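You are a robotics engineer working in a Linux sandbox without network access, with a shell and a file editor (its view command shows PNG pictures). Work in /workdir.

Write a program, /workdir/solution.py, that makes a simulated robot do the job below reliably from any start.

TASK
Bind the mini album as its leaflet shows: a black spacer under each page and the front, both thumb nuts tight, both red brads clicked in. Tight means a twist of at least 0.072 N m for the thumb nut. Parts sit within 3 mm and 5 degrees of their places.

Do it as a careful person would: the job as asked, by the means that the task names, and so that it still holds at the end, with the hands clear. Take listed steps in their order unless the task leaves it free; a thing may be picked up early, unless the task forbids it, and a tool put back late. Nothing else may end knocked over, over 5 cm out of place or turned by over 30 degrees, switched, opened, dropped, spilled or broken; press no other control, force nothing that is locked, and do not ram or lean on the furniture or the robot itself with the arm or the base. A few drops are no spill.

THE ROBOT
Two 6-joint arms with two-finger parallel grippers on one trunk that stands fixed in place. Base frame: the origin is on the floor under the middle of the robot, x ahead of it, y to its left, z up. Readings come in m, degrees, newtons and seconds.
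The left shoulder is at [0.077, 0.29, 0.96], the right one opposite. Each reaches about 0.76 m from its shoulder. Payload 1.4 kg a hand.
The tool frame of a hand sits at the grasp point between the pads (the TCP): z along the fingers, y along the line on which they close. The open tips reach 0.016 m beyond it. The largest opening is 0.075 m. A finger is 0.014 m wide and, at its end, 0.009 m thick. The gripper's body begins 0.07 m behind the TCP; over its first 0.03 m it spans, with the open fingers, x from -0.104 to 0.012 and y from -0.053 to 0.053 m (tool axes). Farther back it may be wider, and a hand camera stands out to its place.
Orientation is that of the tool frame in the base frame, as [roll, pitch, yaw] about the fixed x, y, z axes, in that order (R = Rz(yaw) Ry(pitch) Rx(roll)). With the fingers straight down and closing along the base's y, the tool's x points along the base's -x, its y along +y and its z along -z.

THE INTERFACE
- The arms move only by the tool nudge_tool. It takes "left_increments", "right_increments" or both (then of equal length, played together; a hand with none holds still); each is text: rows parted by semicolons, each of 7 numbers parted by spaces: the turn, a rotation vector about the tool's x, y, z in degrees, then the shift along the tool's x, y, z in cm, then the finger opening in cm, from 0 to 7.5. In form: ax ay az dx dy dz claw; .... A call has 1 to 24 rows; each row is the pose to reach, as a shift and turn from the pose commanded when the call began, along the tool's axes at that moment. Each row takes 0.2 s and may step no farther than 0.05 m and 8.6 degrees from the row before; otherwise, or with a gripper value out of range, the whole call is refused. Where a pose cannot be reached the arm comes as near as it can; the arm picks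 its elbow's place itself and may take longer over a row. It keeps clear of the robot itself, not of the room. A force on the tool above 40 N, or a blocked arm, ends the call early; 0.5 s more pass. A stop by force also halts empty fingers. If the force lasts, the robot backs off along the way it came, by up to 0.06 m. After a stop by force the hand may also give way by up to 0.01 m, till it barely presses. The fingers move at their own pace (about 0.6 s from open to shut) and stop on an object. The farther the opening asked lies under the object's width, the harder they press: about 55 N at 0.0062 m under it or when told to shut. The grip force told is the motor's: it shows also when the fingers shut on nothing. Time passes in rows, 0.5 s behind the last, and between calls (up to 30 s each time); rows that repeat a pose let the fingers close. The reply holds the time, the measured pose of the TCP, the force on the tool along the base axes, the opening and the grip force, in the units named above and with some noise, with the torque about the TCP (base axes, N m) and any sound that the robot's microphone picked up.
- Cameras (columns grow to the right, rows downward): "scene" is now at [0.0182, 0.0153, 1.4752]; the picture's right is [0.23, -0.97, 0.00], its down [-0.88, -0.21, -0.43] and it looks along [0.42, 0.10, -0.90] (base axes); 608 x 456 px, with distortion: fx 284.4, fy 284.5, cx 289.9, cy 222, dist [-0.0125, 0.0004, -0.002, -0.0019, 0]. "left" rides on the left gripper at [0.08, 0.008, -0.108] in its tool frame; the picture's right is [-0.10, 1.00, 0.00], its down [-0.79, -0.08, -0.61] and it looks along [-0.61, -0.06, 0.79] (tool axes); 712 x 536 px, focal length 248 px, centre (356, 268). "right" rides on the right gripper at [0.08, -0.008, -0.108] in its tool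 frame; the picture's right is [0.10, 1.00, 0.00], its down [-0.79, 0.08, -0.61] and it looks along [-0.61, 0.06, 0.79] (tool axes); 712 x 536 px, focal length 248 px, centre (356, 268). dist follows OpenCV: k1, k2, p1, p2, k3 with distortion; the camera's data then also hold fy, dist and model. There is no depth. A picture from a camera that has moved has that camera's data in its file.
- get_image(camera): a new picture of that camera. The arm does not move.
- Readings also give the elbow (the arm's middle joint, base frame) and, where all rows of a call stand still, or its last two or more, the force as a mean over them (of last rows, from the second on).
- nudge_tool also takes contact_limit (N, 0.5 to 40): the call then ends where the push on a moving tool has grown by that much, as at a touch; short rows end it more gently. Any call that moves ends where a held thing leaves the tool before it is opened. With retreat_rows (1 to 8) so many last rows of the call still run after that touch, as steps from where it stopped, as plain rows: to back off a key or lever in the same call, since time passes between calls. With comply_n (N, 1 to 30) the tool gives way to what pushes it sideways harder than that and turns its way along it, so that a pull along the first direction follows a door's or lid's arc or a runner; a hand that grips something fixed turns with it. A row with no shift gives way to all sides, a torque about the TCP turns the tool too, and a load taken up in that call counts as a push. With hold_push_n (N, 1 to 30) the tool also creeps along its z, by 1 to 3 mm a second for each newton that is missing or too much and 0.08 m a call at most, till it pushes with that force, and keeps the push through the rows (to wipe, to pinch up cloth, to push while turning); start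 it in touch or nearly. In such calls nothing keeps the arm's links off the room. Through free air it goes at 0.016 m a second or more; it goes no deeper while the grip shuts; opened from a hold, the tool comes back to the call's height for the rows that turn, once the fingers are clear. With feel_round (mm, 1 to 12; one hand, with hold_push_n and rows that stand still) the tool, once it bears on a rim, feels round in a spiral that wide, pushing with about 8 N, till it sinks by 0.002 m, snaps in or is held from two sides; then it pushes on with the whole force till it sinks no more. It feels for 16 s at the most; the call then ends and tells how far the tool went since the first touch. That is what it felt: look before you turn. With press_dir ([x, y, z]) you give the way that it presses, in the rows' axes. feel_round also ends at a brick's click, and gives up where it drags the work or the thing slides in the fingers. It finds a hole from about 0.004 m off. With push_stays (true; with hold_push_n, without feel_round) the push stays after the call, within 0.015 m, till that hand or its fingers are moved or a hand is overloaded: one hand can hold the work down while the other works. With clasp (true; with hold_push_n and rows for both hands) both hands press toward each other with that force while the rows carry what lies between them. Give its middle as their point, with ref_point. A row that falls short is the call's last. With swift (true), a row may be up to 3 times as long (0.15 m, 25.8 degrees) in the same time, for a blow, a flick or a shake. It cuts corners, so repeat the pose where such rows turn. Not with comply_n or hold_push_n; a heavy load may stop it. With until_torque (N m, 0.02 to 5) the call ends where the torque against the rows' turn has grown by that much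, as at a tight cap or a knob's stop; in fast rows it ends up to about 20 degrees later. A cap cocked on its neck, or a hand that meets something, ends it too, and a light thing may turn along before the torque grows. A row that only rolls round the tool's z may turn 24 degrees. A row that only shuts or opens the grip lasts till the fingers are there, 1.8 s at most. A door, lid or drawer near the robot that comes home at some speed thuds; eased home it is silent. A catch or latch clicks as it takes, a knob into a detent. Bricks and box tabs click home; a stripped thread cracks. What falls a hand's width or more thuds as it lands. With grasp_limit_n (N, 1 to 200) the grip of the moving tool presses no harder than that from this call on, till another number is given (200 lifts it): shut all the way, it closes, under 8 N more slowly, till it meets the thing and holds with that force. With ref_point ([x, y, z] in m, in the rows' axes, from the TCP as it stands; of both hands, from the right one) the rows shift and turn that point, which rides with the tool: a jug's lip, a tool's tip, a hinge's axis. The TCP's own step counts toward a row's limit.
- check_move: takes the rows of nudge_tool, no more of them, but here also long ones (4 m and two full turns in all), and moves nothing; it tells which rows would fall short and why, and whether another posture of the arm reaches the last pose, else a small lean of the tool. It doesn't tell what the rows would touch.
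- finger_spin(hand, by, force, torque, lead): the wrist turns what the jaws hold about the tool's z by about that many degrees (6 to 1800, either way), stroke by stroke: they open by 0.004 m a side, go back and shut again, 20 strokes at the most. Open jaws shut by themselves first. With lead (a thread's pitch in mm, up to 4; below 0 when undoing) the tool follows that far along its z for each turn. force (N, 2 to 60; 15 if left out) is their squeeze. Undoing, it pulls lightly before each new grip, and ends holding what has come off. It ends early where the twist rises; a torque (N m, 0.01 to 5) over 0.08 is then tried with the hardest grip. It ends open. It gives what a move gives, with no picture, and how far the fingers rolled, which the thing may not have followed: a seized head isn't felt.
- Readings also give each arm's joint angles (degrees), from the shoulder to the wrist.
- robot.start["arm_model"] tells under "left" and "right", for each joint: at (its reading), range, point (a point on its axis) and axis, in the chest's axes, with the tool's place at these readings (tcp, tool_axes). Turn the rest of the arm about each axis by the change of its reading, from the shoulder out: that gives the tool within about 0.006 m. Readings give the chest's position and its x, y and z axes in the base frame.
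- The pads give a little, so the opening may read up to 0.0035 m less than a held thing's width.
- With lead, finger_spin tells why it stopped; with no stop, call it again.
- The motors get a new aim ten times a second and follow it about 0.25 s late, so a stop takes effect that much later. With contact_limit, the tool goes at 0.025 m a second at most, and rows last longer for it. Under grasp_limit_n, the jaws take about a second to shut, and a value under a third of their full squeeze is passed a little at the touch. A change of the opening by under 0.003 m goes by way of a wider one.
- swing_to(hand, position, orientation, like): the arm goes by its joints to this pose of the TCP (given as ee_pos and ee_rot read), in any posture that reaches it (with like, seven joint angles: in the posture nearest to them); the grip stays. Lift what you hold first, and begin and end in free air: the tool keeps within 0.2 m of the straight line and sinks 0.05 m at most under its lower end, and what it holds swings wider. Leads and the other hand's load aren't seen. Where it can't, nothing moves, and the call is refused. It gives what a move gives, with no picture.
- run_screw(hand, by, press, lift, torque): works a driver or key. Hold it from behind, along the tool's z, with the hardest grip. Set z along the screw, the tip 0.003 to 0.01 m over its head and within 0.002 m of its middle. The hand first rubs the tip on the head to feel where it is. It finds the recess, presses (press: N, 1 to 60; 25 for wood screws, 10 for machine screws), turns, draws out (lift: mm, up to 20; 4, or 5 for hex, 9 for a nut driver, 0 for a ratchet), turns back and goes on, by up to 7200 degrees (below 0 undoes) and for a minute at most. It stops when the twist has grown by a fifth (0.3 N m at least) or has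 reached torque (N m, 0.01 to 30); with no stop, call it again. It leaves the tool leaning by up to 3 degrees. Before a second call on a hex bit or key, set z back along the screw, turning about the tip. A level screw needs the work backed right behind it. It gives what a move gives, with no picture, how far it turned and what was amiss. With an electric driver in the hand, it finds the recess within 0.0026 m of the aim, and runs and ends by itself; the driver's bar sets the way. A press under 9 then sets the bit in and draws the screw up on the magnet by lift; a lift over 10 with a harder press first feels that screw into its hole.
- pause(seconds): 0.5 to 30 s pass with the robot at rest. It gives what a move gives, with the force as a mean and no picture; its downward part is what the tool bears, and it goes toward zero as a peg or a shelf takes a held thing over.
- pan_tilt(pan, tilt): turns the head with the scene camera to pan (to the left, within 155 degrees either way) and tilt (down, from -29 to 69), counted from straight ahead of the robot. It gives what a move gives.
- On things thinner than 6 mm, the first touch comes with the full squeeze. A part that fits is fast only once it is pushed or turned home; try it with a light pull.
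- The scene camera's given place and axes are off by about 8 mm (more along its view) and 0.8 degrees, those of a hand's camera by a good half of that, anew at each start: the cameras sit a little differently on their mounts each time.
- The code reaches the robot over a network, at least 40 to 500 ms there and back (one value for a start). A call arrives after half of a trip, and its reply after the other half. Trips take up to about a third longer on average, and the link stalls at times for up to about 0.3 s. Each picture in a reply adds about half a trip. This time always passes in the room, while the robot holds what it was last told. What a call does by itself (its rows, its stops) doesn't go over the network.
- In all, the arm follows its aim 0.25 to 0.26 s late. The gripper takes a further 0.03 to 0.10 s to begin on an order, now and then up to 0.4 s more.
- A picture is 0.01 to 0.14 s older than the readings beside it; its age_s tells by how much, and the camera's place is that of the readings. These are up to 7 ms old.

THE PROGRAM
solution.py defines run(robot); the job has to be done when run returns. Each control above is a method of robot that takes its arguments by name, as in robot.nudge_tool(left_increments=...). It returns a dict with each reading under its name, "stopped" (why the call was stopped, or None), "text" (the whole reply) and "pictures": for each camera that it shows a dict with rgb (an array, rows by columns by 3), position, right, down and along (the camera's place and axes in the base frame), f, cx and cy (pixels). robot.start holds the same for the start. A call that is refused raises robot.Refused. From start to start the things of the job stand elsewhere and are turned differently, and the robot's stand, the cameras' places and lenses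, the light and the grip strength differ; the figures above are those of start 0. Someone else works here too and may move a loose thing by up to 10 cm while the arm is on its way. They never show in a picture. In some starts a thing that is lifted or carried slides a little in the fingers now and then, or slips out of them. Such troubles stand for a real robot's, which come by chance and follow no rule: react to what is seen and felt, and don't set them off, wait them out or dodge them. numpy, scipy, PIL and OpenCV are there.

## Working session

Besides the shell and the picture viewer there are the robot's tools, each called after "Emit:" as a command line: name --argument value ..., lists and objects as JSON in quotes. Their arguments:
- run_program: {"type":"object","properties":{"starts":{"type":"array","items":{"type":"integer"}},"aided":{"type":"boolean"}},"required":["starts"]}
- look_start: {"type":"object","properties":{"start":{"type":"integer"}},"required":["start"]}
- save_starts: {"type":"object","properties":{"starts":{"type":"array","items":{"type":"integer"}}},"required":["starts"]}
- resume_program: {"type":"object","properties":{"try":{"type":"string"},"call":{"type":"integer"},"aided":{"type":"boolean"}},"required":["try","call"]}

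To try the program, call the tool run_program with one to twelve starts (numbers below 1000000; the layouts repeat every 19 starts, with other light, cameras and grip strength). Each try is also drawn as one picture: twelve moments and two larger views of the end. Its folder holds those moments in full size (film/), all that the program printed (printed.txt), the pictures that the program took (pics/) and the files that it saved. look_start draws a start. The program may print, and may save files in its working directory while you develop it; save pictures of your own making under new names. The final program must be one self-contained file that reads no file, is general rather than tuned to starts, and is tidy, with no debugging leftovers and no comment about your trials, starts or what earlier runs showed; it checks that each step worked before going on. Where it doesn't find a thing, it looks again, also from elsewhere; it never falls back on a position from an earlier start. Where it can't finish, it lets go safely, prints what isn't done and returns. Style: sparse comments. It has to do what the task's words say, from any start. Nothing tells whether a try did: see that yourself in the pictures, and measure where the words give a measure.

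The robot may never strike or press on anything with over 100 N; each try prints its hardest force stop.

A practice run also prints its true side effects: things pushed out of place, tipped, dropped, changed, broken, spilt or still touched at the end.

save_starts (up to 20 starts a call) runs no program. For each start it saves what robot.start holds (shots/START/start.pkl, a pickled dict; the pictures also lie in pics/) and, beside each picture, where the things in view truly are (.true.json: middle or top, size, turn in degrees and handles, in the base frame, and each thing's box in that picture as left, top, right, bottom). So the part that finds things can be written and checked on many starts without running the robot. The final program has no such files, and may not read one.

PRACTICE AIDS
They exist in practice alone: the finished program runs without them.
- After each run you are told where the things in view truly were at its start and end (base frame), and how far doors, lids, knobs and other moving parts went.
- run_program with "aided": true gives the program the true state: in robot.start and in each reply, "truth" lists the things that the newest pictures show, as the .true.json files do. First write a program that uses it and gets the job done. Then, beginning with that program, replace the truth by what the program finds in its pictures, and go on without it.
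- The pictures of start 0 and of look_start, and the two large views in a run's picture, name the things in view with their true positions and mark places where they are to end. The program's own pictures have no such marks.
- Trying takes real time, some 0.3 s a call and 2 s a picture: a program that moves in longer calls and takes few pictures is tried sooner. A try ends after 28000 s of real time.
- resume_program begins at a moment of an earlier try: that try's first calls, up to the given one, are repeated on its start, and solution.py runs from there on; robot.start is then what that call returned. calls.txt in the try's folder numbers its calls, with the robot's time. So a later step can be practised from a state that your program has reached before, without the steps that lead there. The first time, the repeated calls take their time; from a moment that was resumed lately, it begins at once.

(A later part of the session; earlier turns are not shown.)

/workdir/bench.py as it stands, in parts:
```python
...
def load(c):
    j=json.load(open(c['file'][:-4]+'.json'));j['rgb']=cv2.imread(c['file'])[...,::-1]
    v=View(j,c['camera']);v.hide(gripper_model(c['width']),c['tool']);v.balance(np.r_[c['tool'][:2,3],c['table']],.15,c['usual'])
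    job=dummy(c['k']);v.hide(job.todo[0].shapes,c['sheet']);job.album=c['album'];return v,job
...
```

Emit:
run_program --starts '[66,67,68,69,70,71,72,73,74,75,76,77]'

```text
start 66: the program ran to its end; ended at 1081 s after 600 calls; force stops 0; side effects: none; picture: runs/022_start66/film.png
truly, at the start (base frame, m): spacer strip middle [0.411, 0.162, 0.76], turned 44.0 degrees; album page middle [0.268, 0.123, 0.761], turned -140.0 degrees; spacer strip middle [0.444, 0.128, 0.76], turned 44.0 degrees; album page middle [0.563, -0.187, 0.761], turned 49.0 degrees; spacer strip middle [0.476, 0.094, 0.76], turned 44.0 degrees; album page middle [0.495, -0.128, 0.761], turned 49.0 degrees; spacer strip middle [0.509, 0.06, 0.76], turned 44.0 degrees; album page middle [0.21, 0.192, 0.761], turned -140.0 degrees; spacer strip middle [0.541, 0.026, 0.76], turned 44.0 degrees; album front middle [0.319, 0.286, 0.759], turned -37.0 degrees; thumb nut middle [0.596, -0.076, 0.752], turned -132.0 degrees; berry brad middle [0.637, -0.037, 0.757], turned -126.0 degrees; thumb nut middle [0.62, 0.024, 0.752], turned -111.0 degrees; berry brad middle [0.677, -0.067, 0.757], turned -126.0 degrees; album back middle [0.377, -0.026, 0.778], turned -45.0 degrees; page rest middle [0.239, 0.157, 0.751], turned -50.0 degrees
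truly, at the end (base frame, m): spacer strip middle [0.391, -0.012, 0.786], turned -45.0 degrees; album page middle [0.376, -0.026, 0.767], turned -45.0 degrees; spacer strip middle [0.391, -0.012, 0.78], turned -45.0 degrees; album page middle [0.376, -0.026, 0.773], turned -45.0 degrees; spacer strip middle [0.391, -0.012, 0.774], turned -45.0 degrees; album page middle [0.376, -0.026, 0.779], turned -45.0 degrees; spacer strip middle [0.391, -0.011, 0.768], turned -45.0 degrees; album page middle [0.376, -0.026, 0.785], turned -45.0 degrees; spacer strip middle [0.391, -0.011, 0.762], turned -45.0 degrees; album front middle [0.376, -0.026, 0.789], turned -45.0 degrees; thumb nut middle [0.419, -0.04, 0.797], turned 161.0 degrees; berry brad middle [0.333, 0.0, 0.793], turned -125.0 degrees; thumb nut middle [0.363, 0.017, 0.797], turned -161.0 degrees; berry brad middle [0.402, -0.07, 0.793], turned -122.0 degrees; red gift box right lid wing middle [0.205, 0.432, 0.746], turned to 0.0 degrees (shut 90.0, open 0.0); cover rest middle [0.319, 0.286, 0.751], turned 53.0 degrees
truly, parts that move: red gift box right lid wing turns from 90 (shut) to 0 (open) degrees: 0 at the start, 0 to 0 on the way, 0 at the end; red gift box right back ear turns from 90 (shut) to 0 (open) degrees: 0 at the start, 0 to 0 on the way, 0 at the end; red gift box lid turns from 90 (shut) to 0 (open) degrees: -0 at the start, -0 to -0 on the way, -0 at the end; red gift box tuck flap turns from 90 (shut) to 0 (open) degrees: -0 at the start, -0 to -0 on the way, -0 at the end; red gift box right inner wall turns from 90 (shut) to 0 (open) degrees: 0 at the start, 0 to 0 on the way, 0 at the end; red gift box right wall top turns from 90 (shut) to 0 (open) degrees: -0 at the start, -0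 to -0 on the way, -0 at the end
The album is bound.

start 67: the program ran to its end; ended at 1449 s after 653 calls; force stops 3, the hardest at 40 N; side effects: none; picture: runs/022_start67/film.png
truly, at the start (base frame, m): spacer strip middle [0.419, 0.139, 0.76], turned 46.0 degrees; album page middle [0.272, 0.095, 0.761], turned -131.0 degrees; spacer strip middle [0.453, 0.106, 0.76], turned 46.0 degrees; album page middle [0.58, -0.195, 0.761], turned 60.0 degrees; spacer strip middle [0.486, 0.074, 0.76], turned 46.0 degrees; album page middle [0.502, -0.15, 0.761], turned 60.0 degrees; spacer strip middle [0.52, 0.041, 0.76], turned 46.0 degrees; album page middle [0.205, 0.155, 0.761], turned -131.0 degrees; spacer strip middle [0.553, 0.008, 0.76], turned 46.0 degrees; album front middle [0.334, 0.24, 0.759], turned -71.0 degrees; thumb nut middle [0.572, -0.059, 0.752], turned -159.0 degrees; berry brad middle [0.611, -0.017, 0.757], turned -118.0 degrees; thumb nut middle [0.666, -0.131, 0.752], turned -109.0 degrees; berry brad middle [0.656, -0.04, 0.757], turned -118.0 degrees; page rest middle [0.238, 0.125, 0.751], turned -41.0 degrees; cover rest middle [0.334, 0.24, 0.751], turned 19.0 degrees
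truly, at the end (base frame, m): spacer strip middle [0.391, -0.012, 0.786], turned -45.0 degrees; album page middle [0.376, -0.026, 0.767], turned -45.0 degrees; spacer strip middle [0.391, -0.012, 0.78], turned -45.0 degrees; album page middle [0.376, -0.026, 0.773], turned -45.0 degrees; spacer strip middle [0.391, -0.012, 0.774], turned -45.0 degrees; album page middle [0.377, -0.027, 0.779], turned -45.0 degrees; spacer strip middle [0.391, -0.012, 0.768], turned -45.0 degrees; album page middle [0.376, -0.027, 0.785], turned -45.0 degrees; spacer strip middle [0.391, -0.012, 0.762], turned -45.0 degrees; album front middle [0.376, -0.027, 0.789], turned -45.0 degrees; thumb nut middle [0.419, -0.04, 0.797], turned 144.0 degrees; berry brad middle [0.332, -0.001, 0.793], turned -88.0 degrees; thumb nut middle [0.363, 0.016, 0.797], turned -150.0 degrees; berry brad middle [0.402, -0.07, 0.793], turned -117.0 degrees; red gift box right lid wing middle [0.205, 0.432, 0.746], turned to 0.0 degrees (shut 90.0, open 0.0); cover rest middle [0.334, 0.24, 0.751], turned 19.0 degrees
truly, parts that move: red gift box right lid wing turns from 90 (shut) to 0 (open) degrees: 0 at the start, 0 to 0 on the way, 0 at the end
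the right arm was stopped: stopped in row 3 (right hand): the force on the tool passed its limit at 40 N (the readings are from after the stop); the commanded pose is now the measured one
the right arm was stopped: stopped in row 3 (right hand): the force on the tool passed its limit at 40 N (the readings are from after the stop); the commanded pose is now the measured one
the right arm was stopped: stopped in row 3 (right hand): the force on the tool passed its limit at 40 N (the readings are from after the stop); the commanded pose is now the measured one
The album is bound.

start 68: the program ran to its end; ended at 1172 s after 602 calls; force stops 0; side effects: none; picture: runs/022_start68/film.png
truly, at the start (base frame, m): spacer strip middle [0.419, 0.136, 0.76], turned 44.0 degrees; album page middle [0.252, 0.111, 0.761], turned -153.0 degrees; spacer strip middle [0.451, 0.102, 0.76], turned 44.0 degrees; album page middle [0.595, -0.194, 0.761], turned 43.0 degrees; spacer strip middle [0.484, 0.068, 0.76], turned 44.0 degrees; album page middle [0.534, -0.128, 0.761], turned 43.0 degrees; spacer strip middle [0.516, 0.034, 0.76], turned 44.0 degrees; album page middle [0.21, 0.191, 0.761], turned -153.0 degrees; spacer strip middle [0.548, 0.0, 0.76], turned 44.0 degrees; album front middle [0.332, 0.254, 0.759], turned -50.0 degrees; thumb nut middle [0.618, -0.07, 0.752], turned -150.0 degrees; berry brad middle [0.698, -0.014, 0.757], turned -128.0 degrees; thumb nut middle [0.621, 0.015, 0.752], turned -125.0 degrees; berry brad middle [0.737, -0.045, 0.757], turned -128.0 degrees; cover rest middle [0.332, 0.254, 0.751], turned 40.0 degrees; album back middle [0.377, -0.026, 0.778], turned -45.0 degrees
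truly, at the end (base frame, m): spacer strip middle [0.391, -0.012, 0.786], turned -45.0 degrees; album page middle [0.376, -0.026, 0.767], turned -45.0 degrees; spacer strip middle [0.391, -0.012, 0.78], turned -45.0 degrees; album page middle [0.377, -0.027, 0.773], turned -45.0 degrees; spacer strip middle [0.391, -0.012, 0.774], turned -45.0 degrees; album page middle [0.376, -0.026, 0.779], turned -45.0 degrees; spacer strip middle [0.391, -0.012, 0.768], turned -45.0 degrees; album page middle [0.376, -0.027, 0.784], turned -45.0 degrees; spacer strip middle [0.391, -0.012, 0.762], turned -45.0 degrees; album front middle [0.376, -0.026, 0.789], turned -45.0 degrees; thumb nut middle [0.42, -0.04, 0.797], turned 148.0 degrees; berry brad middle [0.333, 0.0, 0.793], turned -98.0 degrees; thumb nut middle [0.363, 0.016, 0.797], turned 180.0 degrees; berry brad middle [0.401, -0.07, 0.793], turned -119.0 degrees; red gift box right lid wing middle [0.205, 0.432, 0.746], turned to 0.0 degrees (shut 90.0, open 0.0); cover rest middle [0.332, 0.254, 0.751], turned 40.0 degrees
truly, parts that move: red gift box right lid wing turns from 90 (shut) to 0 (open) degrees: 0 at the start, 0 to 0 on the way, 0 at the end; red gift box right inner wall turns from 90 (shut) to 0 (open) degrees: 0 at the start, 0 to 0 on the way, 0 at the end
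The album is bound.

start 69: the program ran to its end; ended at 1278 s after 686 calls; force stops 0; side effects: none; picture: runs/022_start69/film.png
truly, at the start (base frame, m): spacer strip middle [0.425, 0.152, 0.76], turned 44.0 degrees; album page middle [0.27, 0.079, 0.761], turned -139.0 degrees; spacer strip middle [0.457, 0.118, 0.76], turned 44.0 degrees; album page middle [0.604, -0.207, 0.761], turned 50.0 degrees; spacer strip middle [0.49, 0.084, 0.76], turned 44.0 degrees; album page middle [0.534, -0.149, 0.761], turned 50.0 degrees; spacer strip middle [0.522, 0.051, 0.76], turned 44.0 degrees; album page middle [0.211, 0.147, 0.761], turned -139.0 degrees; spacer strip middle [0.555, 0.017, 0.76], turned 44.0 degrees; album front middle [0.319, 0.282, 0.759], turned -50.0 degrees; thumb nut middle [0.582, -0.047, 0.752], turned -137.0 degrees; berry brad middle [0.614, -0.009, 0.757], turned -141.0 degrees; thumb nut middle [0.672, -0.133, 0.752], turned -141.0 degrees; berry brad middle [0.646, -0.048, 0.757], turned -141.0 degrees; page rest middle [0.24, 0.113, 0.751], turned -49.0 degrees; album back middle [0.377, -0.026, 0.778], turned -45.0 degrees
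truly, at the end (base frame, m): spacer strip middle [0.391, -0.012, 0.786], turned -45.0 degrees; album page middle [0.376, -0.026, 0.767], turned -45.0 degrees; spacer strip middle [0.391, -0.012, 0.78], turned -45.0 degrees; album page middle [0.377, -0.026, 0.773], turned -45.0 degrees; spacer strip middle [0.391, -0.011, 0.774], turned -45.0 degrees; album page middle [0.377, -0.027, 0.779], turned -45.0 degrees; spacer strip middle [0.392, -0.011, 0.768], turned -45.0 degrees; album page middle [0.376, -0.026, 0.784], turned -45.0 degrees; spacer strip middle [0.391, -0.012, 0.762], turned 135.0 degrees; album front middle [0.376, -0.026, 0.789], turned -45.0 degrees; thumb nut middle [0.42, -0.039, 0.797], turned 155.0 degrees; berry brad middle [0.332, -0.001, 0.793], turned -111.0 degrees; thumb nut middle [0.363, 0.017, 0.797], turned 172.0 degrees; berry brad middle [0.402, -0.07, 0.793], turned -141.0 degrees; red gift box right lid wing middle [0.205, 0.432, 0.746], turned to 0.0 degrees (shut 90.0, open 0.0); cover rest middle [0.319, 0.282, 0.751], turned 40.0 degrees
truly, parts that move: red gift box right lid wing turns from 90 (shut) to 0 (open) degrees: 0 at the start, 0 to 0 on the way, 0 at the end; red gift box right inner wall turns from 90 (shut) to 0 (open) degrees: 0 at the start, 0 to 0 on the way, 0 at the end; red gift box right outer wall turns from 90 (shut) to 0 (open) degrees: -0 at the start, -0 to -0 on the way, -0 at the end; red gift box lid turns from 90 (shut) to 0 (open) degrees: -0 at the start, -0 to -0 on the way, -0 at the end
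The album is bound.

start 70: the program ran to its end; ended at 1084 s after 561 calls; force stops 0; side effects: none; picture: runs/022_start70/film.png
truly, at the start (base frame, m): spacer strip middle [0.432, 0.13, 0.76], turned 46.0 degrees; album page middle [0.29, 0.128, 0.761], turned -134.0 degrees; spacer strip middle [0.466, 0.098, 0.76], turned 46.0 degrees; album page middle [0.557, -0.209, 0.761], turned 39.0 degrees; spacer strip middle [0.5, 0.065, 0.76], turned 46.0 degrees; album page middle [0.501, -0.139, 0.761], turned 39.0 degrees; spacer strip middle [0.533, 0.032, 0.76], turned 46.0 degrees; album page middle [0.225, 0.19, 0.761], turned -134.0 degrees; spacer strip middle [0.567, 0.0, 0.76], turned 46.0 degrees; album front middle [0.319, 0.278, 0.759], turned -54.0 degrees; thumb nut middle [0.6, -0.106, 0.752], turned -142.0 degrees; berry brad middle [0.645, -0.053, 0.757], turned -129.0 degrees; thumb nut middle [0.67, -0.162, 0.752], turned -112.0 degrees; berry brad middle [0.683, -0.084, 0.757], turned -129.0 degrees; page rest middle [0.258, 0.159, 0.751], turned -44.0 degrees; album back middle [0.377, -0.026, 0.778], turned -45.0 degrees
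truly, at the end (base frame, m): spacer strip middle [0.391, -0.012, 0.786], turned -45.0 degrees; album page middle [0.376, -0.026, 0.767], turned -45.0 degrees; spacer strip middle [0.39, -0.012, 0.78], turned -45.0 degrees; album page middle [0.377, -0.026, 0.773], turned -45.0 degrees; spacer strip middle [0.39, -0.012, 0.774], turned -45.0 degrees; album page middle [0.377, -0.026, 0.779], turned -45.0 degrees; spacer strip middle [0.39, -0.012, 0.768], turned -45.0 degrees; album page middle [0.376, -0.026, 0.785], turned -45.0 degrees; spacer strip middle [0.391, -0.012, 0.762], turned -45.0 degrees; album front middle [0.376, -0.026, 0.789], turned -45.0 degrees; thumb nut middle [0.419, -0.04, 0.797], turned 146.0 degrees; berry brad middle [0.333, -0.001, 0.793], turned -130.0 degrees; thumb nut middle [0.362, 0.017, 0.797], turned -167.0 degrees; berry brad middle [0.402, -0.07, 0.793], turned -129.0 degrees; red gift box right lid wing middle [0.205, 0.432, 0.746], turned to 0.0 degrees (shut 90.0, open 0.0); cover rest middle [0.319, 0.278, 0.751], turned 36.0 degrees
truly, parts that move: red gift box right lid wing turns from 90 (shut) to 0 (open) degrees: 0 at the start, 0 to 0 on the way, 0 at the end
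The album is bound.

start 71: the program ran to its end; ended at 1198 s after 615 calls; force stops 0; side effects: none; picture: runs/022_start71/film.png
truly, at the start (base frame, m): spacer strip middle [0.407, 0.134, 0.76], turned 49.0 degrees; album page middle [0.279, 0.135, 0.761], turned -137.0 degrees; spacer strip middle [0.443, 0.104, 0.76], turned 49.0 degrees; album page middle [0.577, -0.221, 0.761], turned 32.0 degrees; spacer strip middle [0.478, 0.073, 0.76], turned 49.0 degrees; album page middle [0.529, -0.144, 0.761], turned 32.0 degrees; spacer strip middle [0.514, 0.042, 0.76], turned 49.0 degrees; album page middle [0.218, 0.201, 0.761], turned -137.0 degrees; spacer strip middle [0.549, 0.011, 0.76], turned 49.0 degrees; album front middle [0.317, 0.271, 0.759], turned -51.0 degrees; thumb nut middle [0.484, -0.076, 0.752], turned -151.0 degrees; thumb nut middle [0.602, -0.07, 0.752], turned -110.0 degrees; page rest middle [0.248, 0.168, 0.751], turned -47.0 degrees; cover rest middle [0.317, 0.271, 0.751], turned 39.0 degrees; album back middle [0.377, -0.026, 0.778], turned -45.0 degrees; spacer rest middle [0.478, 0.073, 0.751], turned -41.0 degrees
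truly, at the end (base frame, m): spacer strip middle [0.39, -0.012, 0.786], turned -45.0 degrees; album page middle [0.377, -0.026, 0.767], turned -45.0 degrees; spacer strip middle [0.391, -0.011, 0.78], turned -45.0 degrees; album page middle [0.376, -0.025, 0.773], turned -45.0 degrees; spacer strip middle [0.391, -0.012, 0.774], turned -45.0 degrees; album page middle [0.376, -0.027, 0.779], turned -45.0 degrees; spacer strip middle [0.391, -0.011, 0.768], turned -45.0 degrees; album page middle [0.376, -0.026, 0.785], turned -45.0 degrees; spacer strip middle [0.391, -0.011, 0.762], turned -45.0 degrees; album front middle [0.377, -0.027, 0.789], turned -44.0 degrees; thumb nut middle [0.419, -0.04, 0.797], turned 135.0 degrees; berry brad middle [0.333, -0.002, 0.793], turned -115.0 degrees; thumb nut middle [0.362, 0.017, 0.797], turned -170.0 degrees; berry brad middle [0.403, -0.07, 0.793], turned -143.0 degrees; red gift box right lid wing middle [0.205, 0.432, 0.746], turned to 0.0 degrees (shut 90.0, open 0.0); cover rest middle [0.317, 0.271, 0.751], turned 39.0 degrees
truly, parts that move: red gift box right lid wing turns from 90 (shut) to 0 (open) degrees: 0 at the start, 0 to 0 on the way, 0 at the end; red gift box right inner wall turns from 90 (shut) to 0 (open) degrees: 0 at the start, 0 to 0 on the way, 0 at the end; red gift box lid turns from 90 (shut) to 0 (open) degrees: -0 at the start, -0 to -0 on the way, -0 at the end; red gift box tuck flap turns from 90 (shut) to 0 (open) degrees: -0 at the start, -0 to -0 on the way, -0 at the end
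The album is bound.

start 72: the program ran to its end; ended at 1344 s after 706 calls; force stops 0; side effects: none; picture: runs/022_start72/film.png
truly, at the start (base frame, m): spacer strip middle [0.406, 0.148, 0.76], turned 49.0 degrees; album page middle [0.271, 0.14, 0.761], turned -133.0 degrees; spacer strip middle [0.442, 0.117, 0.76], turned 49.0 degrees; album page middle [0.594, -0.196, 0.761], turned 41.0 degrees; spacer strip middle [0.477, 0.086, 0.76], turned 49.0 degrees; album page middle [0.534, -0.128, 0.761], turned 41.0 degrees; spacer strip middle [0.512, 0.055, 0.76], turned 49.0 degrees; album page middle [0.205, 0.202, 0.761], turned -133.0 degrees; spacer strip middle [0.548, 0.024, 0.76], turned 49.0 degrees; album front middle [0.326, 0.277, 0.759], turned -48.0 degrees; thumb nut middle [0.598, -0.027, 0.752], turned -140.0 degrees; thumb nut middle [0.616, -0.067, 0.752], turned -106.0 degrees; page rest middle [0.238, 0.171, 0.751], turned -43.0 degrees; cover rest middle [0.326, 0.277, 0.751], turned 42.0 degrees; album back middle [0.377, -0.026, 0.778], turned -45.0 degrees; red gift box right inner wall middle [0.145, 0.279, 0.746], turned to 0.0 degrees (shut 90.0, open 0.0)
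truly, at the end (base frame, m): spacer strip middle [0.391, -0.012, 0.786], turned -45.0 degrees; album page middle [0.377, -0.026, 0.767], turned -45.0 degrees; spacer strip middle [0.391, -0.012, 0.78], turned -45.0 degrees; album page middle [0.377, -0.026, 0.773], turned -45.0 degrees; spacer strip middle [0.391, -0.012, 0.774], turned -45.0 degrees; album page middle [0.376, -0.027, 0.779], turned -45.0 degrees; spacer strip middle [0.391, -0.012, 0.768], turned -45.0 degrees; album page middle [0.376, -0.026, 0.785], turned -44.0 degrees; spacer strip middle [0.391, -0.012, 0.762], turned -45.0 degrees; album front middle [0.376, -0.026, 0.789], turned -45.0 degrees; thumb nut middle [0.419, -0.04, 0.797], turned 155.0 degrees; berry brad middle [0.332, -0.001, 0.793], turned -87.0 degrees; thumb nut middle [0.363, 0.017, 0.797], turned -148.0 degrees; berry brad middle [0.402, -0.07, 0.793], turned -108.0 degrees; red gift box right lid wing middle [0.205, 0.432, 0.746], turned to 0.0 degrees (shut 90.0, open 0.0); cover rest middle [0.326, 0.277, 0.751], turned 42.0 degrees
truly, parts that move: red gift box right inner wall turns from 90 (shut) to 0 (open) degrees: 0 at the start, 0 to 0 on the way, 0 at the end; red gift box right lid wing turns from 90 (shut) to 0 (open) degrees: 0 at the start, 0 to 0 on the way, 0 at the end; red gift box right back ear turns from 90 (shut) to 0 (open) degrees: 0 at the start, 0 to 0 on the way, 0 at the end; red gift box lid turns from 90 (shut) to 0 (open) degrees: -0 at the start, -0 to -0 on the way, -0 at the end; red gift box tuck flap turns from 90 (shut) to 0 (open) degrees: -0 at the start, -0 to -0 on the way, -0 at the end; red gift box right wall top turns from 90 (shut) to 0 (open) degrees: -0 at the start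, -0 to -0 on the way, -0 at the end
The album is bound.

start 73: the program ran to its end; ended at 1146 s after 594 calls; force stops 0; side effects: none; picture: runs/022_start73/film.png
truly, at the start (base frame, m): spacer strip middle [0.408, 0.158, 0.76], turned 44.0 degrees; album page middle [0.274, 0.091, 0.761], turned -135.0 degrees; spacer strip middle [0.441, 0.124, 0.76], turned 44.0 degrees; album page middle [0.593, -0.202, 0.761], turned 57.0 degrees; spacer strip middle [0.473, 0.09, 0.76], turned 44.0 degrees; album page middle [0.518, -0.152, 0.761], turned 57.0 degrees; spacer strip middle [0.505, 0.056, 0.76], turned 44.0 degrees; album page middle [0.21, 0.155, 0.761], turned -135.0 degrees; spacer strip middle [0.538, 0.022, 0.76], turned 44.0 degrees; album front middle [0.324, 0.258, 0.759], turned -64.0 degrees; thumb nut middle [0.504, -0.064, 0.752], turned -137.0 degrees; berry brad middle [0.642, -0.012, 0.757], turned -149.0 degrees; thumb nut middle [0.584, -0.074, 0.752], turned -105.0 degrees; berry brad middle [0.667, -0.055, 0.757], turned -149.0 degrees; page rest middle [0.242, 0.123, 0.751], turned -45.0 degrees; cover rest middle [0.324, 0.258, 0.751], turned 26.0 degrees
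truly, at the end (base frame, m): spacer strip middle [0.391, -0.012, 0.786], turned -45.0 degrees; album page middle [0.377, -0.027, 0.767], turned -45.0 degrees; album page middle [0.377, -0.027, 0.773], turned -45.0 degrees; album page middle [0.377, -0.027, 0.779], turned -45.0 degrees; spacer strip middle [0.391, -0.012, 0.768], turned -45.0 degrees; album page middle [0.377, -0.027, 0.785], turned -45.0 degrees; spacer strip middle [0.392, -0.012, 0.762], turned -45.0 degrees; album front middle [0.377, -0.027, 0.789], turned -45.0 degrees; thumb nut middle [0.42, -0.04, 0.797], turned 154.0 degrees; berry brad middle [0.333, -0.001, 0.793], turned -119.0 degrees; thumb nut middle [0.363, 0.016, 0.797], turned -153.0 degrees; berry brad middle [0.402, -0.071, 0.793], turned -148.0 degrees; red gift box right lid wing middle [0.205, 0.432, 0.746], turned to 0.0 degrees (shut 90.0, open 0.0); cover rest middle [0.324, 0.258, 0.751], turned 26.0 degrees; red gift box lid middle [0.14, 0.494, 0.746], turned to -0.0 degrees (shut 90.0, open 0.0); red gift box tuck flap middle [0.19, 0.543, 0.746], turned to -0.0 degrees (shut 90.0, open 0.0)
truly, parts that move: red gift box right lid wing turns from 90 (shut) to 0 (open) degrees: 0 at the start, 0 to 0 on the way, 0 at the end; red gift box lid turns from 90 (shut) to 0 (open) degrees: -0 at the start, -0 to -0 on the way, -0 at the end; red gift box tuck flap turns from 90 (shut) to 0 (open) degrees: -0 at the start, -0 to -0 on the way, -0 at the end
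The album is bound.

start 74: the program ran to its end; ended at 1069 s after 604 calls; force stops 0; side effects: none; picture: runs/022_start74/film.png
truly, at the start (base frame, m): spacer strip middle [0.41, 0.146, 0.76], turned 39.0 degrees; album page middle [0.267, 0.076, 0.761], turned -134.0 degrees; spacer strip middle [0.439, 0.11, 0.76], turned 39.0 degrees; album page middle [0.589, -0.202, 0.761], turned 42.0 degrees; spacer strip middle [0.468, 0.073, 0.76], turned 39.0 degrees; album page middle [0.529, -0.135, 0.761], turned 42.0 degrees; spacer strip middle [0.498, 0.036, 0.76], turned 39.0 degrees; album page middle [0.202, 0.138, 0.761], turned -134.0 degrees; spacer strip middle [0.527, -0.001, 0.76], turned 39.0 degrees; album front middle [0.325, 0.256, 0.759], turned -59.0 degrees; thumb nut middle [0.619, -0.057, 0.752], turned -95.0 degrees; berry brad middle [0.651, -0.021, 0.757], turned -135.0 degrees; thumb nut middle [0.661, -0.092, 0.752], turned -146.0 degrees; berry brad middle [0.686, -0.056, 0.757], turned -135.0 degrees; album back middle [0.377, -0.026, 0.778], turned -45.0 degrees; page rest middle [0.234, 0.107, 0.751], turned -44.0 degrees
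truly, at the end (base frame, m): spacer strip middle [0.391, -0.011, 0.786], turned -45.0 degrees; album page middle [0.377, -0.027, 0.767], turned -45.0 degrees; spacer strip middle [0.391, -0.012, 0.78], turned -45.0 degrees; album page middle [0.377, -0.026, 0.773], turned -45.0 degrees; album page middle [0.376, -0.026, 0.779], turned -45.0 degrees; spacer strip middle [0.391, -0.012, 0.768], turned -45.0 degrees; album page middle [0.376, -0.026, 0.785], turned -45.0 degrees; spacer strip middle [0.391, -0.012, 0.762], turned -45.0 degrees; album front middle [0.376, -0.026, 0.789], turned -45.0 degrees; thumb nut middle [0.419, -0.04, 0.797], turned -157.0 degrees; berry brad middle [0.332, -0.001, 0.793], turned -104.0 degrees; thumb nut middle [0.363, 0.017, 0.797], turned 173.0 degrees; berry brad middle [0.402, -0.07, 0.793], turned -128.0 degrees; red gift box right lid wing middle [0.205, 0.432, 0.746], turned to 0.0 degrees (shut 90.0, open 0.0); cover rest middle [0.325, 0.256, 0.751], turned 31.0 degrees; red gift box lid middle [0.14, 0.494, 0.746], turned to -0.0 degrees (shut 90.0, open 0.0)
truly, parts that move: red gift box right lid wing turns from 90 (shut) to 0 (open) degrees: 0 at the start, 0 to 0 on the way, 0 at the end; red gift box right back ear turns from 90 (shut) to 0 (open) degrees: 0 at the start, 0 to 0 on the way, 0 at the end; red gift box right inner wall turns from 90 (shut) to 0 (open) degrees: 0 at the start, 0 to 0 on the way, 0 at the end; red gift box lid turns from 90 (shut) to 0 (open) degrees: -0 at the start, -0 to -0 on the way, -0 at the end
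The album is bound.

start 75: the program ran to its end; ended at 1103 s after 594 calls; force stops 0; side effects: none; picture: runs/022_start75/film.png
truly, at the start (base frame, m): spacer strip middle [0.416, 0.146, 0.76], turned 45.0 degrees; album page middle [0.276, 0.138, 0.761], turned -129.0 degrees; spacer strip middle [0.45, 0.113, 0.76], turned 45.0 degrees; album page middle [0.602, -0.198, 0.761], turned 45.0 degrees; spacer strip middle [0.483, 0.08, 0.76], turned 45.0 degrees; album page middle [0.539, -0.134, 0.761], turned 45.0 degrees; spacer strip middle [0.516, 0.047, 0.76], turned 45.0 degrees; album page middle [0.206, 0.195, 0.761], turned -129.0 degrees; spacer strip middle [0.549, 0.014, 0.76], turned 45.0 degrees; album front middle [0.361, 0.24, 0.759], turned -53.0 degrees; thumb nut middle [0.574, -0.035, 0.752], turned -139.0 degrees; berry brad middle [0.675, -0.017, 0.757], turned -109.0 degrees; thumb nut middle [0.625, -0.064, 0.752], turned -159.0 degrees; berry brad middle [0.722, -0.034, 0.757], turned -109.0 degrees; page rest middle [0.241, 0.166, 0.751], turned -39.0 degrees; album back middle [0.377, -0.026, 0.778], turned -45.0 degrees
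truly, at the end (base frame, m): spacer strip middle [0.391, -0.011, 0.786], turned -45.0 degrees; album page middle [0.376, -0.025, 0.767], turned -45.0 degrees; spacer strip middle [0.391, -0.012, 0.78], turned -45.0 degrees; album page middle [0.377, -0.027, 0.773], turned -45.0 degrees; spacer strip middle [0.391, -0.012, 0.774], turned -45.0 degrees; album page middle [0.376, -0.026, 0.779], turned -45.0 degrees; spacer strip middle [0.391, -0.012, 0.768], turned -45.0 degrees; album page middle [0.376, -0.026, 0.784], turned -45.0 degrees; album front middle [0.376, -0.026, 0.789], turned -45.0 degrees; thumb nut middle [0.419, -0.04, 0.797], turned 152.0 degrees; berry brad middle [0.332, -0.001, 0.793], turned -80.0 degrees; thumb nut middle [0.363, 0.017, 0.797], turned 140.0 degrees; berry brad middle [0.401, -0.07, 0.793], turned -133.0 degrees; red gift box right lid wing middle [0.205, 0.432, 0.746], turned to 0.0 degrees (shut 90.0, open 0.0); red gift box lid middle [0.14, 0.494, 0.746], turned to -0.0 degrees (shut 90.0, open 0.0); cover rest middle [0.361, 0.24, 0.751], turned 37.0 degrees
truly, parts that move: red gift box right lid wing turns from 90 (shut) to 0 (open) degrees: 0 at the start, 0 to 0 on the way, 0 at the end; red gift box right inner wall turns from 90 (shut) to 0 (open) degrees: 0 at the start, 0 to 0 on the way, 0 at the end; red gift box lid turns from 90 (shut) to 0 (open) degrees: -0 at the start, -0 to -0 on the way, -0 at the end
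The album is bound.

start 76: the program ran to its end; ended at 1079 s after 611 calls; force stops 0; side effects: none; picture: runs/022_start76/film.png
truly, at the start (base frame, m): spacer strip middle [0.412, 0.16, 0.76], turned 38.0 degrees; album page middle [0.259, 0.115, 0.761], turned -143.0 degrees; spacer strip middle [0.441, 0.123, 0.76], turned 38.0 degrees; album page middle [0.59, -0.182, 0.761], turned 58.0 degrees; spacer strip middle [0.47, 0.086, 0.76], turned 38.0 degrees; album page middle [0.514, -0.134, 0.761], turned 58.0 degrees; spacer strip middle [0.498, 0.049, 0.76], turned 38.0 degrees; album page middle [0.206, 0.188, 0.761], turned -143.0 degrees; spacer strip middle [0.527, 0.012, 0.76], turned 38.0 degrees; album front middle [0.328, 0.275, 0.759], turned -45.0 degrees; thumb nut middle [0.578, -0.046, 0.752], turned -148.0 degrees; berry brad middle [0.624, -0.009, 0.757], turned -148.0 degrees; thumb nut middle [0.683, -0.138, 0.752], turned -134.0 degrees; berry brad middle [0.65, -0.052, 0.757], turned -148.0 degrees; cover rest middle [0.328, 0.275, 0.751], turned 45.0 degrees; album back middle [0.377, -0.026, 0.778], turned -45.0 degrees
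truly, at the end (base frame, m): spacer strip middle [0.391, -0.012, 0.786], turned -45.0 degrees; album page middle [0.377, -0.026, 0.767], turned -45.0 degrees; album page middle [0.377, -0.026, 0.773], turned -45.0 degrees; spacer strip middle [0.392, -0.012, 0.774], turned -45.0 degrees; album page middle [0.377, -0.026, 0.779], turned -45.0 degrees; spacer strip middle [0.392, -0.012, 0.768], turned -45.0 degrees; album page middle [0.377, -0.026, 0.785], turned -45.0 degrees; spacer strip middle [0.391, -0.011, 0.762], turned -45.0 degrees; album front middle [0.377, -0.027, 0.789], turned -45.0 degrees; thumb nut middle [0.419, -0.04, 0.797], turned 147.0 degrees; berry brad middle [0.333, -0.001, 0.793], turned -147.0 degrees; thumb nut middle [0.363, 0.017, 0.797], turned -165.0 degrees; berry brad middle [0.402, -0.071, 0.793], turned -145.0 degrees; red gift box right lid wing middle [0.205, 0.432, 0.746], turned to 0.0 degrees (shut 90.0, open 0.0); cover rest middle [0.328, 0.275, 0.751], turned 45.0 degrees; red gift box lid middle [0.14, 0.494, 0.746], turned to -0.0 degrees (shut 90.0, open 0.0)
truly, parts that move: red gift box right lid wing turns from 90 (shut) to 0 (open) degrees: 0 at the start, 0 to 0 on the way, 0 at the end; red gift box lid turns from 90 (shut) to 0 (open) degrees: -0 at the start, -0 to -0 on the way, -0 at the end; red gift box right inner wall turns from 90 (shut) to 0 (open) degrees: 0 at the start, 0 to 0 on the way, 0 at the end; red gift box right wall top turns from 90 (shut) to 0 (open) degrees: -0 at the start, -0 to -0 on the way, -0 at the end; red gift box right back ear turns from 90 (shut) to 0 (open) degrees: 0 at the start, 0 to 0 on the way, 0 at the end
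The album is bound.

start 77: the program ran to its end; ended at 1352 s after 604 calls; force stops 0; side effects: none; picture: runs/022_start77/film.png
truly, at the start (base frame, m): spacer strip middle [0.414, 0.131, 0.76], turned 45.0 degrees; album page middle [0.276, 0.109, 0.761], turned -144.0 degrees; spacer strip middle [0.447, 0.098, 0.76], turned 45.0 degrees; album page middle [0.59, -0.218, 0.761], turned 53.0 degrees; spacer strip middle [0.481, 0.064, 0.76], turned 45.0 degrees; album page middle [0.518, -0.164, 0.761], turned 53.0 degrees; spacer strip middle [0.514, 0.031, 0.76], turned 45.0 degrees; album page middle [0.223, 0.181, 0.761], turned -144.0 degrees; spacer strip middle [0.547, -0.002, 0.76], turned 45.0 degrees; album front middle [0.321, 0.259, 0.759], turned -38.0 degrees; thumb nut middle [0.599, -0.039, 0.752], turned -105.0 degrees; berry brad middle [0.634, -0.072, 0.757], turned -131.0 degrees; thumb nut middle [0.59, -0.096, 0.752], turned -135.0 degrees; berry brad middle [0.671, -0.105, 0.757], turned -131.0 degrees; cover rest middle [0.321, 0.259, 0.751], turned 52.0 degrees; page rest middle [0.249, 0.145, 0.751], turned -54.0 degrees
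truly, at the end (base frame, m): spacer strip middle [0.391, -0.012, 0.786], turned -45.0 degrees; album page middle [0.376, -0.027, 0.767], turned -45.0 degrees; spacer strip middle [0.391, -0.013, 0.78], turned -45.0 degrees; album page middle [0.376, -0.027, 0.773], turned -45.0 degrees; spacer strip middle [0.391, -0.012, 0.774], turned -45.0 degrees; album page middle [0.377, -0.026, 0.779], turned -45.0 degrees; spacer strip middle [0.391, -0.012, 0.768], turned -45.0 degrees; album page middle [0.377, -0.028, 0.785], turned -45.0 degrees; spacer strip middle [0.391, -0.012, 0.762], turned -45.0 degrees; album front middle [0.377, -0.027, 0.789], turned -45.0 degrees; thumb nut middle [0.363, 0.016, 0.797], turned -160.0 degrees; berry brad middle [0.333, -0.001, 0.793], turned -101.0 degrees; thumb nut middle [0.42, -0.041, 0.797], turned 163.0 degrees; berry brad middle [0.402, -0.071, 0.793], turned -129.0 degrees; red gift box right lid wing middle [0.205, 0.432, 0.746], turned to 0.0 degrees (shut 90.0, open 0.0); cover rest middle [0.321, 0.259, 0.751], turned 52.0 degrees
truly, parts that move: red gift box right lid wing turns from 90 (shut) to 0 (open) degrees: 0 at the start, 0 to 0 on the way, 0 at the end; red gift box right inner wall turns from 90 (shut) to 0 (open) degrees: 0 at the start, 0 to 0 on the way, 0 at the end
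the right arm was stopped: stopped in row 8 (right hand): the held thing left the tool; the commanded pose is now the measured one
The album is bound.
```

```bash
cd /workdir && ls runs/022_start67 runs/022_start67/film | head -40; ls runs/022_start67/pics | wc -l; head -c 1500 runs/022_start67/calls.txt; echo; grep -n "stopped" runs/022_start67/calls.txt | cut -c1-300 | head
```

```text
runs/022_start67:
calls.txt
film
film.png
pics
printed.txt
solution.py

runs/022_start67/film:
00_0s.png
01_59s.png
02_103s.png
03_155s.png
04_230s.png
05_329s.png
06_513s.png
07_705s.png
08_922s.png
09_1080s.png
10_1265s.png
11_1449s.png
348
1 1.8 s nudge_tool
2 4.8 s nudge_tool
3 5.2 s get_image
4 24.0 s nudge_tool
5 24.5 s get_image
6 28.3 s nudge_tool
7 28.9 s get_image
8 32.9 s nudge_tool
9 33.4 s get_image
10 37.5 s nudge_tool
11 38.0 s get_image
12 42.2 s nudge_tool
13 42.6 s get_image
14 46.9 s nudge_tool
15 50.7 s nudge_tool
16 54.3 s nudge_tool
17 54.8 s get_image
18 58.9 s nudge_tool
19 59.4 s get_image
20 63.5 s nudge_tool
21 64.0 s get_image
22 68.0 s nudge_tool
23 68.5 s get_image
24 72.6 s nudge_tool
25 73.1 s get_image
26 78.1 s nudge_tool
27 79.7 s nudge_tool
28 81.4 s nudge_tool
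29 83.0 s nudge_tool
30 84.6 s nudge_tool
31 86.2 s nudge_tool
32 86.6 s get_image
33 88.9 s nudge_tool
34 90.3 s nudge_tool
35 91.7 s nudge_tool
36 93.4 s nudge_tool
37 95.1 s nudge_tool
38 96.9 s nudge_tool
39 99.1 s nudge_tool
40 99.6 s get_image
41 102.2 s nudge_tool
42 102.7 s get_image
43 106.3 s nudge_tool
44 107.8 s nudge_tool
45 108.3 s get_image
46 110.5 s nudge_tool
47 112.0 s nudge_tool
48 112.5 s get_image
49 114.4 s nudge_tool
50 116.0 s nudge_tool
51 117.6 s nudge_tool
52 119.4 s nudge_tool
53 120.6 s nudge_tool
54 122.2 s nudge_tool
55 123.8 s nudge_tool
56 125.3 s nudge_tool
57 127.4 s nudge_tool
58 127.9 s get_image
59 130.1 s nudge_tool
60 131.7 s nudge_tool
61 132.2 s get_image
62 134.2 s nudge_tool
63 135.9 s nudge_tool
64 137.9 s nudge_tool
65 139.9 s nudge_tool
66 144.6 s nudge_tool
67 145.2 s get_image
68 147.6 s nudge_tool
69 148.0 s get_image
70 154.3 s nudge_tool
71 154.9 s get_image
72 161.2 s 
```

View /workdir/runs/022_start66/film.png

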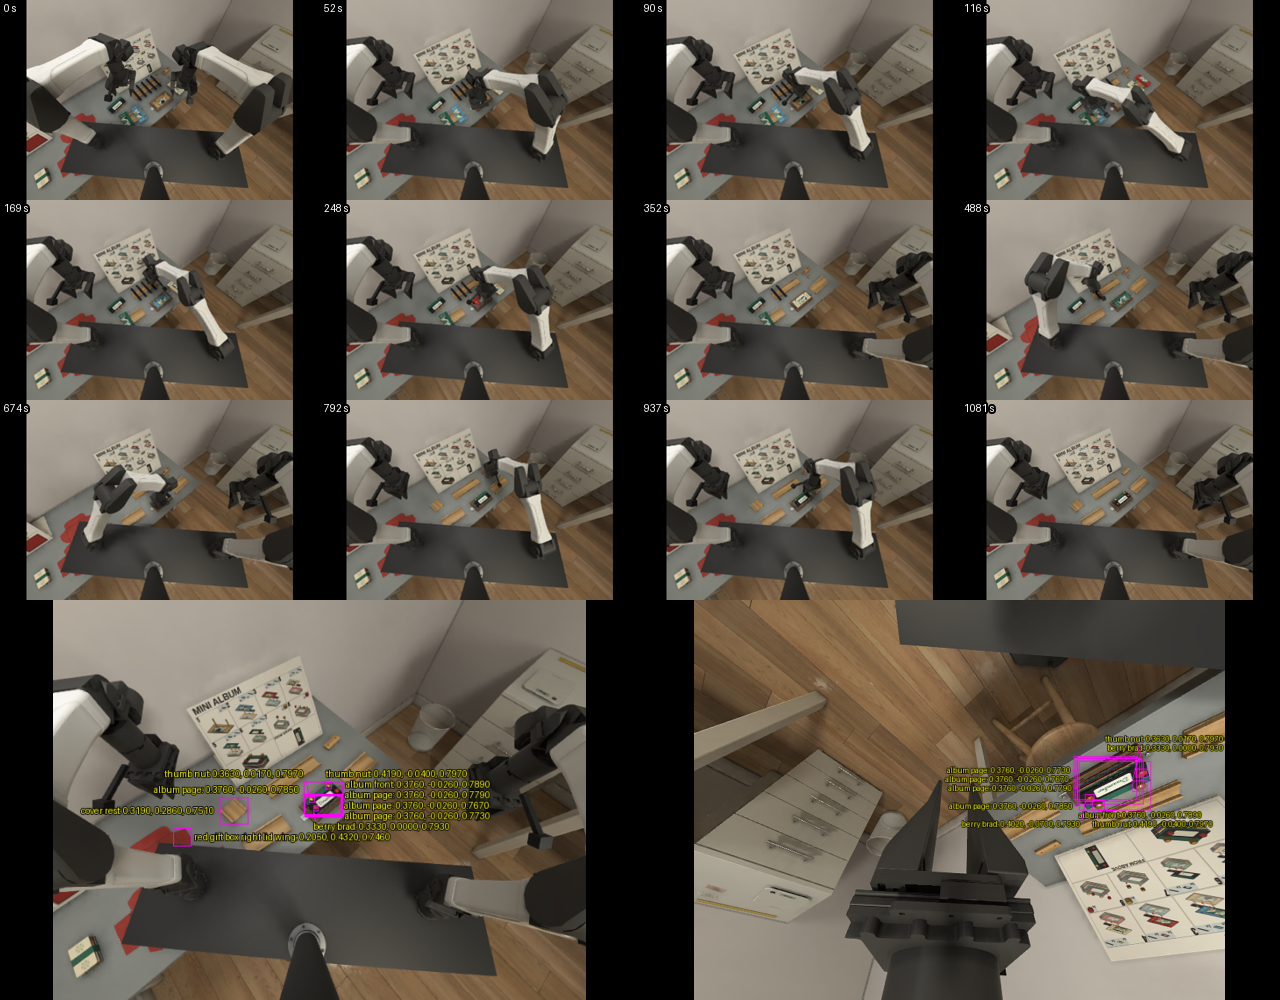

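```bash
cd /workdir && ls runs/022_start67/pics | head -8; cat runs/022_start67/pics/$(ls runs/022_start67/pics | grep json | sed -n 5p); echo; python3 - <<'E'
import json,glob,numpy as np
fs=sorted(glob.glob('runs/022_start67/pics/*.json'))
calls=[l.split() for l in open('runs/022_start67/calls.txt')]
im=[c for c in calls if c[-1]=='get_image']
print(len(fs),len(im))
for f in fs:
    j=json.load(open(f))
    p=np.round(j['position'],3)
    print(f.split('/')[-1][:-5],p.tolist(),end=' | ')
E
```

```text
000_left.json
000_left.png
000_right.json
000_right.png
000_scene.json
000_scene.png
003_scene.json
003_scene.png
{"position": [0.3227, 0.0331, 0.9886], "right": [0.7853, 0.6192, -0.0046], "down": [0.4844, -0.6097, 0.6274], "along": [0.3857, -0.4949, -0.7787], "f": 248.2, "cx": 356.0, "cy": 268.0, "age_s": 0.045}
174 171
000_left [0.232, 0.128, 1.078] | 000_right [0.184, -0.463, 1.105] | 000_scene [0.018, 0.012, 1.475] | 003_scene [0.018, 0.012, 1.475] | 006_left [0.323, 0.033, 0.989] | 008_left [0.285, -0.023, 0.929] | 011_left [0.332, 0.021, 0.916] | 013_left [0.385, 0.046, 0.929] | 016_left [0.292, 0.067, 0.948] | 021_right [0.312, -0.084, 0.982] | 024_right [0.378, -0.102, 0.931] | 026_right [0.33, -0.07, 0.915] | 029_right [0.285, -0.019, 0.932] | 031_right [0.284, -0.112, 0.947] | 040_right [0.469, -0.075, 0.902] | 050_right [0.384, -0.1, 0.96] | 052_right [0.3, -0.128, 0.966] | 056_right [0.475, -0.088, 0.893] | 060_right [0.48, -0.082, 0.869] | 072_right [0.476, -0.089, 0.885] | 075_right [0.479, -0.095, 0.852] | 083_right [0.28, 0.072, 0.899] | 085_right [0.292, 0.081, 0.888] | 088_right [0.289, 0.082, 0.881] | 090_right [0.288, 0.082, 0.873] | 093_right [0.287, 0.084, 0.851] | 096_right [0.29, 0.087, 0.878] | 102_left [0.349, 0.176, 0.892] | 104_left [0.348, 0.177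, 0.859] | 112_left [0.278, 0.04, 0.9] | 114_left [0.293, 0.057, 0.891] | 116_left [0.292, 0.058, 0.887] | 119_left [0.293, 0.057, 0.884] | 121_left [0.294, 0.059, 0.879] | 124_left [0.292, 0.056, 0.875] | 126_left [0.291, 0.056, 0.857] | 130_left [0.292, 0.058, 0.88] | 135_left [0.438, -0.035, 0.91] | 138_left [0.44, -0.037, 0.886] | 148_left [0.305, 0.056, 0.911] | 151_left [0.314, 0.065, 0.899] | 153_left [0.31, 0.064, 0.892] | 155_left [0.312, 0.066, 0.891] | 158_left [0.312, 0.066, 0.886] | 160_left [0.312, 0.066, 0.871] | 164_left [0.314, 0.067, 0.898] | 171_right [0.53, -0.284, 0.907] | 174_right [0.538, -0.284, 0.876] | 190_right [0.277, 0.031, 0.925] | 192_right [0.293, 0.05, 0.915] | 194_right [0.294, 0.048, 0.906] | 197_right [0.292, 0.048, 0.899] | 199_right [0.293, 0.05, 0.884] | 202_right [0.293, 0.05, 0.909] | 206_right [0.397, -0.01, 0.89] | 209_right [0.404, -0.008, 0.858] | 215_right [0.287, 0.067, 0.907] | 217_right [0.296, 0.078, 0.9] | 220_right [0.294, 0.076, 0.892] | 222_right [0.294, 0.075, 0.884] | 224_right [0.294, 0.076, 0.871] | 227_right [0.296, 0.078, 0.9] | 232_right [0.453, -0.241, 0.906] | 235_right [0.454, -0.24, 0.874] | 241_right [0.278, 0.031, 0.925] | 243_right [0.292, 0.047, 0.912] | 246_right [0.291, 0.047, 0.905] | 248_right [0.291, 0.048, 0.902] | 250_right [0.293, 0.048, 0.896] | 252_right [0.293, 0.048, 0.89] | 255_right [0.293, 0.047, 0.916] | 262_right [0.365, 0.024, 0.892] | 265_right [0.368, 0.026, 0.862] | 273_right [0.289, 0.066, 0.907] | 275_right [0.296, 0.079, 0.896] | 277_right [0.292, 0.072, 0.893] | 279_right [0.289, 0.071, 0.897] | 281_right [0.296, 0.073, 0.89] | 284_right [0.295, 0.075, 0.887] | 286_right [0.296, 0.073, 0.887] | 288_right [0.296, 0.073, 0.887] | 290_right [0.295, 0.074, 0.886] | 292_right [0.296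, 0.073, 0.88] | 297_right [0.302, 0.075, 0.909] | 302_left [0.196, 0.151, 0.941] | 304_left [0.19, 0.151, 0.909] | 312_left [0.26, 0.09, 0.908] | 320_left [0.346, 0.18, 0.89] | 322_left [0.349, 0.177, 0.859] | 329_left [0.275, 0.038, 0.903] | 331_left [0.291, 0.057, 0.892] | 333_left [0.291, 0.056, 0.886] | 335_left [0.291, 0.054, 0.88] | 337_left [0.293, 0.056, 0.875] | 342_left [0.292, 0.056, 0.901] | 346_left [0.338, 0.058, 0.908] | 348_left [0.338, 0.064, 0.878] | 355_left [0.306, 0.056, 0.911] | 357_left [0.312, 0.066, 0.901] | 360_left [0.313, 0.064, 0.899] | 362_left [0.313, 0.066, 0.894] | 364_left [0.312, 0.065, 0.888] | 368_left [0.314, 0.063, 0.916] | 372_left [0.305, 0.334, 0.91] | 374_left [0.302, 0.34, 0.876] | 381_left [0.289, 0.03, 0.917] | 383_left [0.306, 0.045, 0.911] | 385_left [0.304, 0.047, 0.901] | 387_left [0.304, 0.048, 0.897] | 391_left [0.304, 0.049, 0.92] | 399_right [0.533, -0.172, 0.853] | 401_right [0.538, -0.174, 0.83] | 404_right [0.541, -0.172, 0.816] | 407_right [0.538, -0.173, 0.806] | 414_right [0.227, -0.053, 0.866] | 419_right [0.225, -0.052, 0.857] | 427_right [0.417, -0.06, 0.934] | 429_right [0.42, -0.057, 0.923] | 431_right [0.419, -0.055, 0.917] | 437_right [0.431, -0.014, 0.936] | 440_right [0.43, -0.012, 0.926] | 442_right [0.424, -0.006, 0.927] | 444_right [0.425, -0.007, 0.924] | 449_right [0.425, -0.006, 0.922] | 455_right [0.426, -0.008, 0.923] | 461_right [0.424, -0.006, 0.922] | 467_right [0.426, -0.008, 0.921] | 472_right [0.426, -0.009, 0.919] | 477_right [0.424, -0.007, 0.921] | 482_right [0.424, -0.007, 0.922] | 488_right [0.423, -0.007, 0.922] | 493_right [0.424, -0.008, 0.921] | 498_right [0.424, -0.007, 0.919] | 513_right [0.282, 0.03, 0.945] | 520_right [0.465, -0.109, 0.882] | 522_right [0.472, -0.11, 0.853] |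 527_right [0.471, -0.11, 0.848] | 535_right [0.47, -0.109, 0.839] | 543_right [0.278, -0.088, 0.896] | 549_right [0.275, -0.088, 0.884] | 556_right [0.436, -0.085, 0.935] | 558_right [0.438, -0.087, 0.923] | 561_right [0.437, -0.083, 0.917] | 567_right [0.47, -0.075, 0.936] | 570_right [0.471, -0.079, 0.925] | 573_right [0.474, -0.081, 0.922] | 577_right [0.476, -0.08, 0.924] | 582_right [0.476, -0.081, 0.924] | 588_right [0.475, -0.08, 0.921] | 593_right [0.473, -0.08, 0.922] | 599_right [0.474, -0.083, 0.922] | 604_right [0.475, -0.083, 0.922] | 609_right [0.475, -0.083, 0.922] | 614_right [0.474, -0.081, 0.922] | 620_right [0.475, -0.082, 0.922] | 625_right [0.475, -0.084, 0.921] | 640_right [0.348, 0.011, 0.947] | 643_right [0.489, -0.082, 0.861] | 646_right [0.496, -0.082, 0.832] | 648_right [0.496, -0.078, 0.825] | 651_right [0.495, -0.078, 0.815] | 657_right [0.265, -0.112, 0.866] | 660_right [0.264, -0.114, 0.855] | 662_right [0.26, -0.105, 0.853] | 664_right [0.259, -0.105, 0.852] | 671_right [0.274, -0.059, 0.937] | 676_right [0.273, -0.059, 0.933] | 682_right [0.529, -0.096, 0.848] | 685_right [0.535, -0.103, 0.826] | 688_right [0.533, -0.098, 0.812] | 692_right [0.534, -0.099, 0.807] | 698_right [0.268, -0.119, 0.857] | 701_right [0.271, -0.122, 0.845] | 703_right [0.274, -0.124, 0.843] | 
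```

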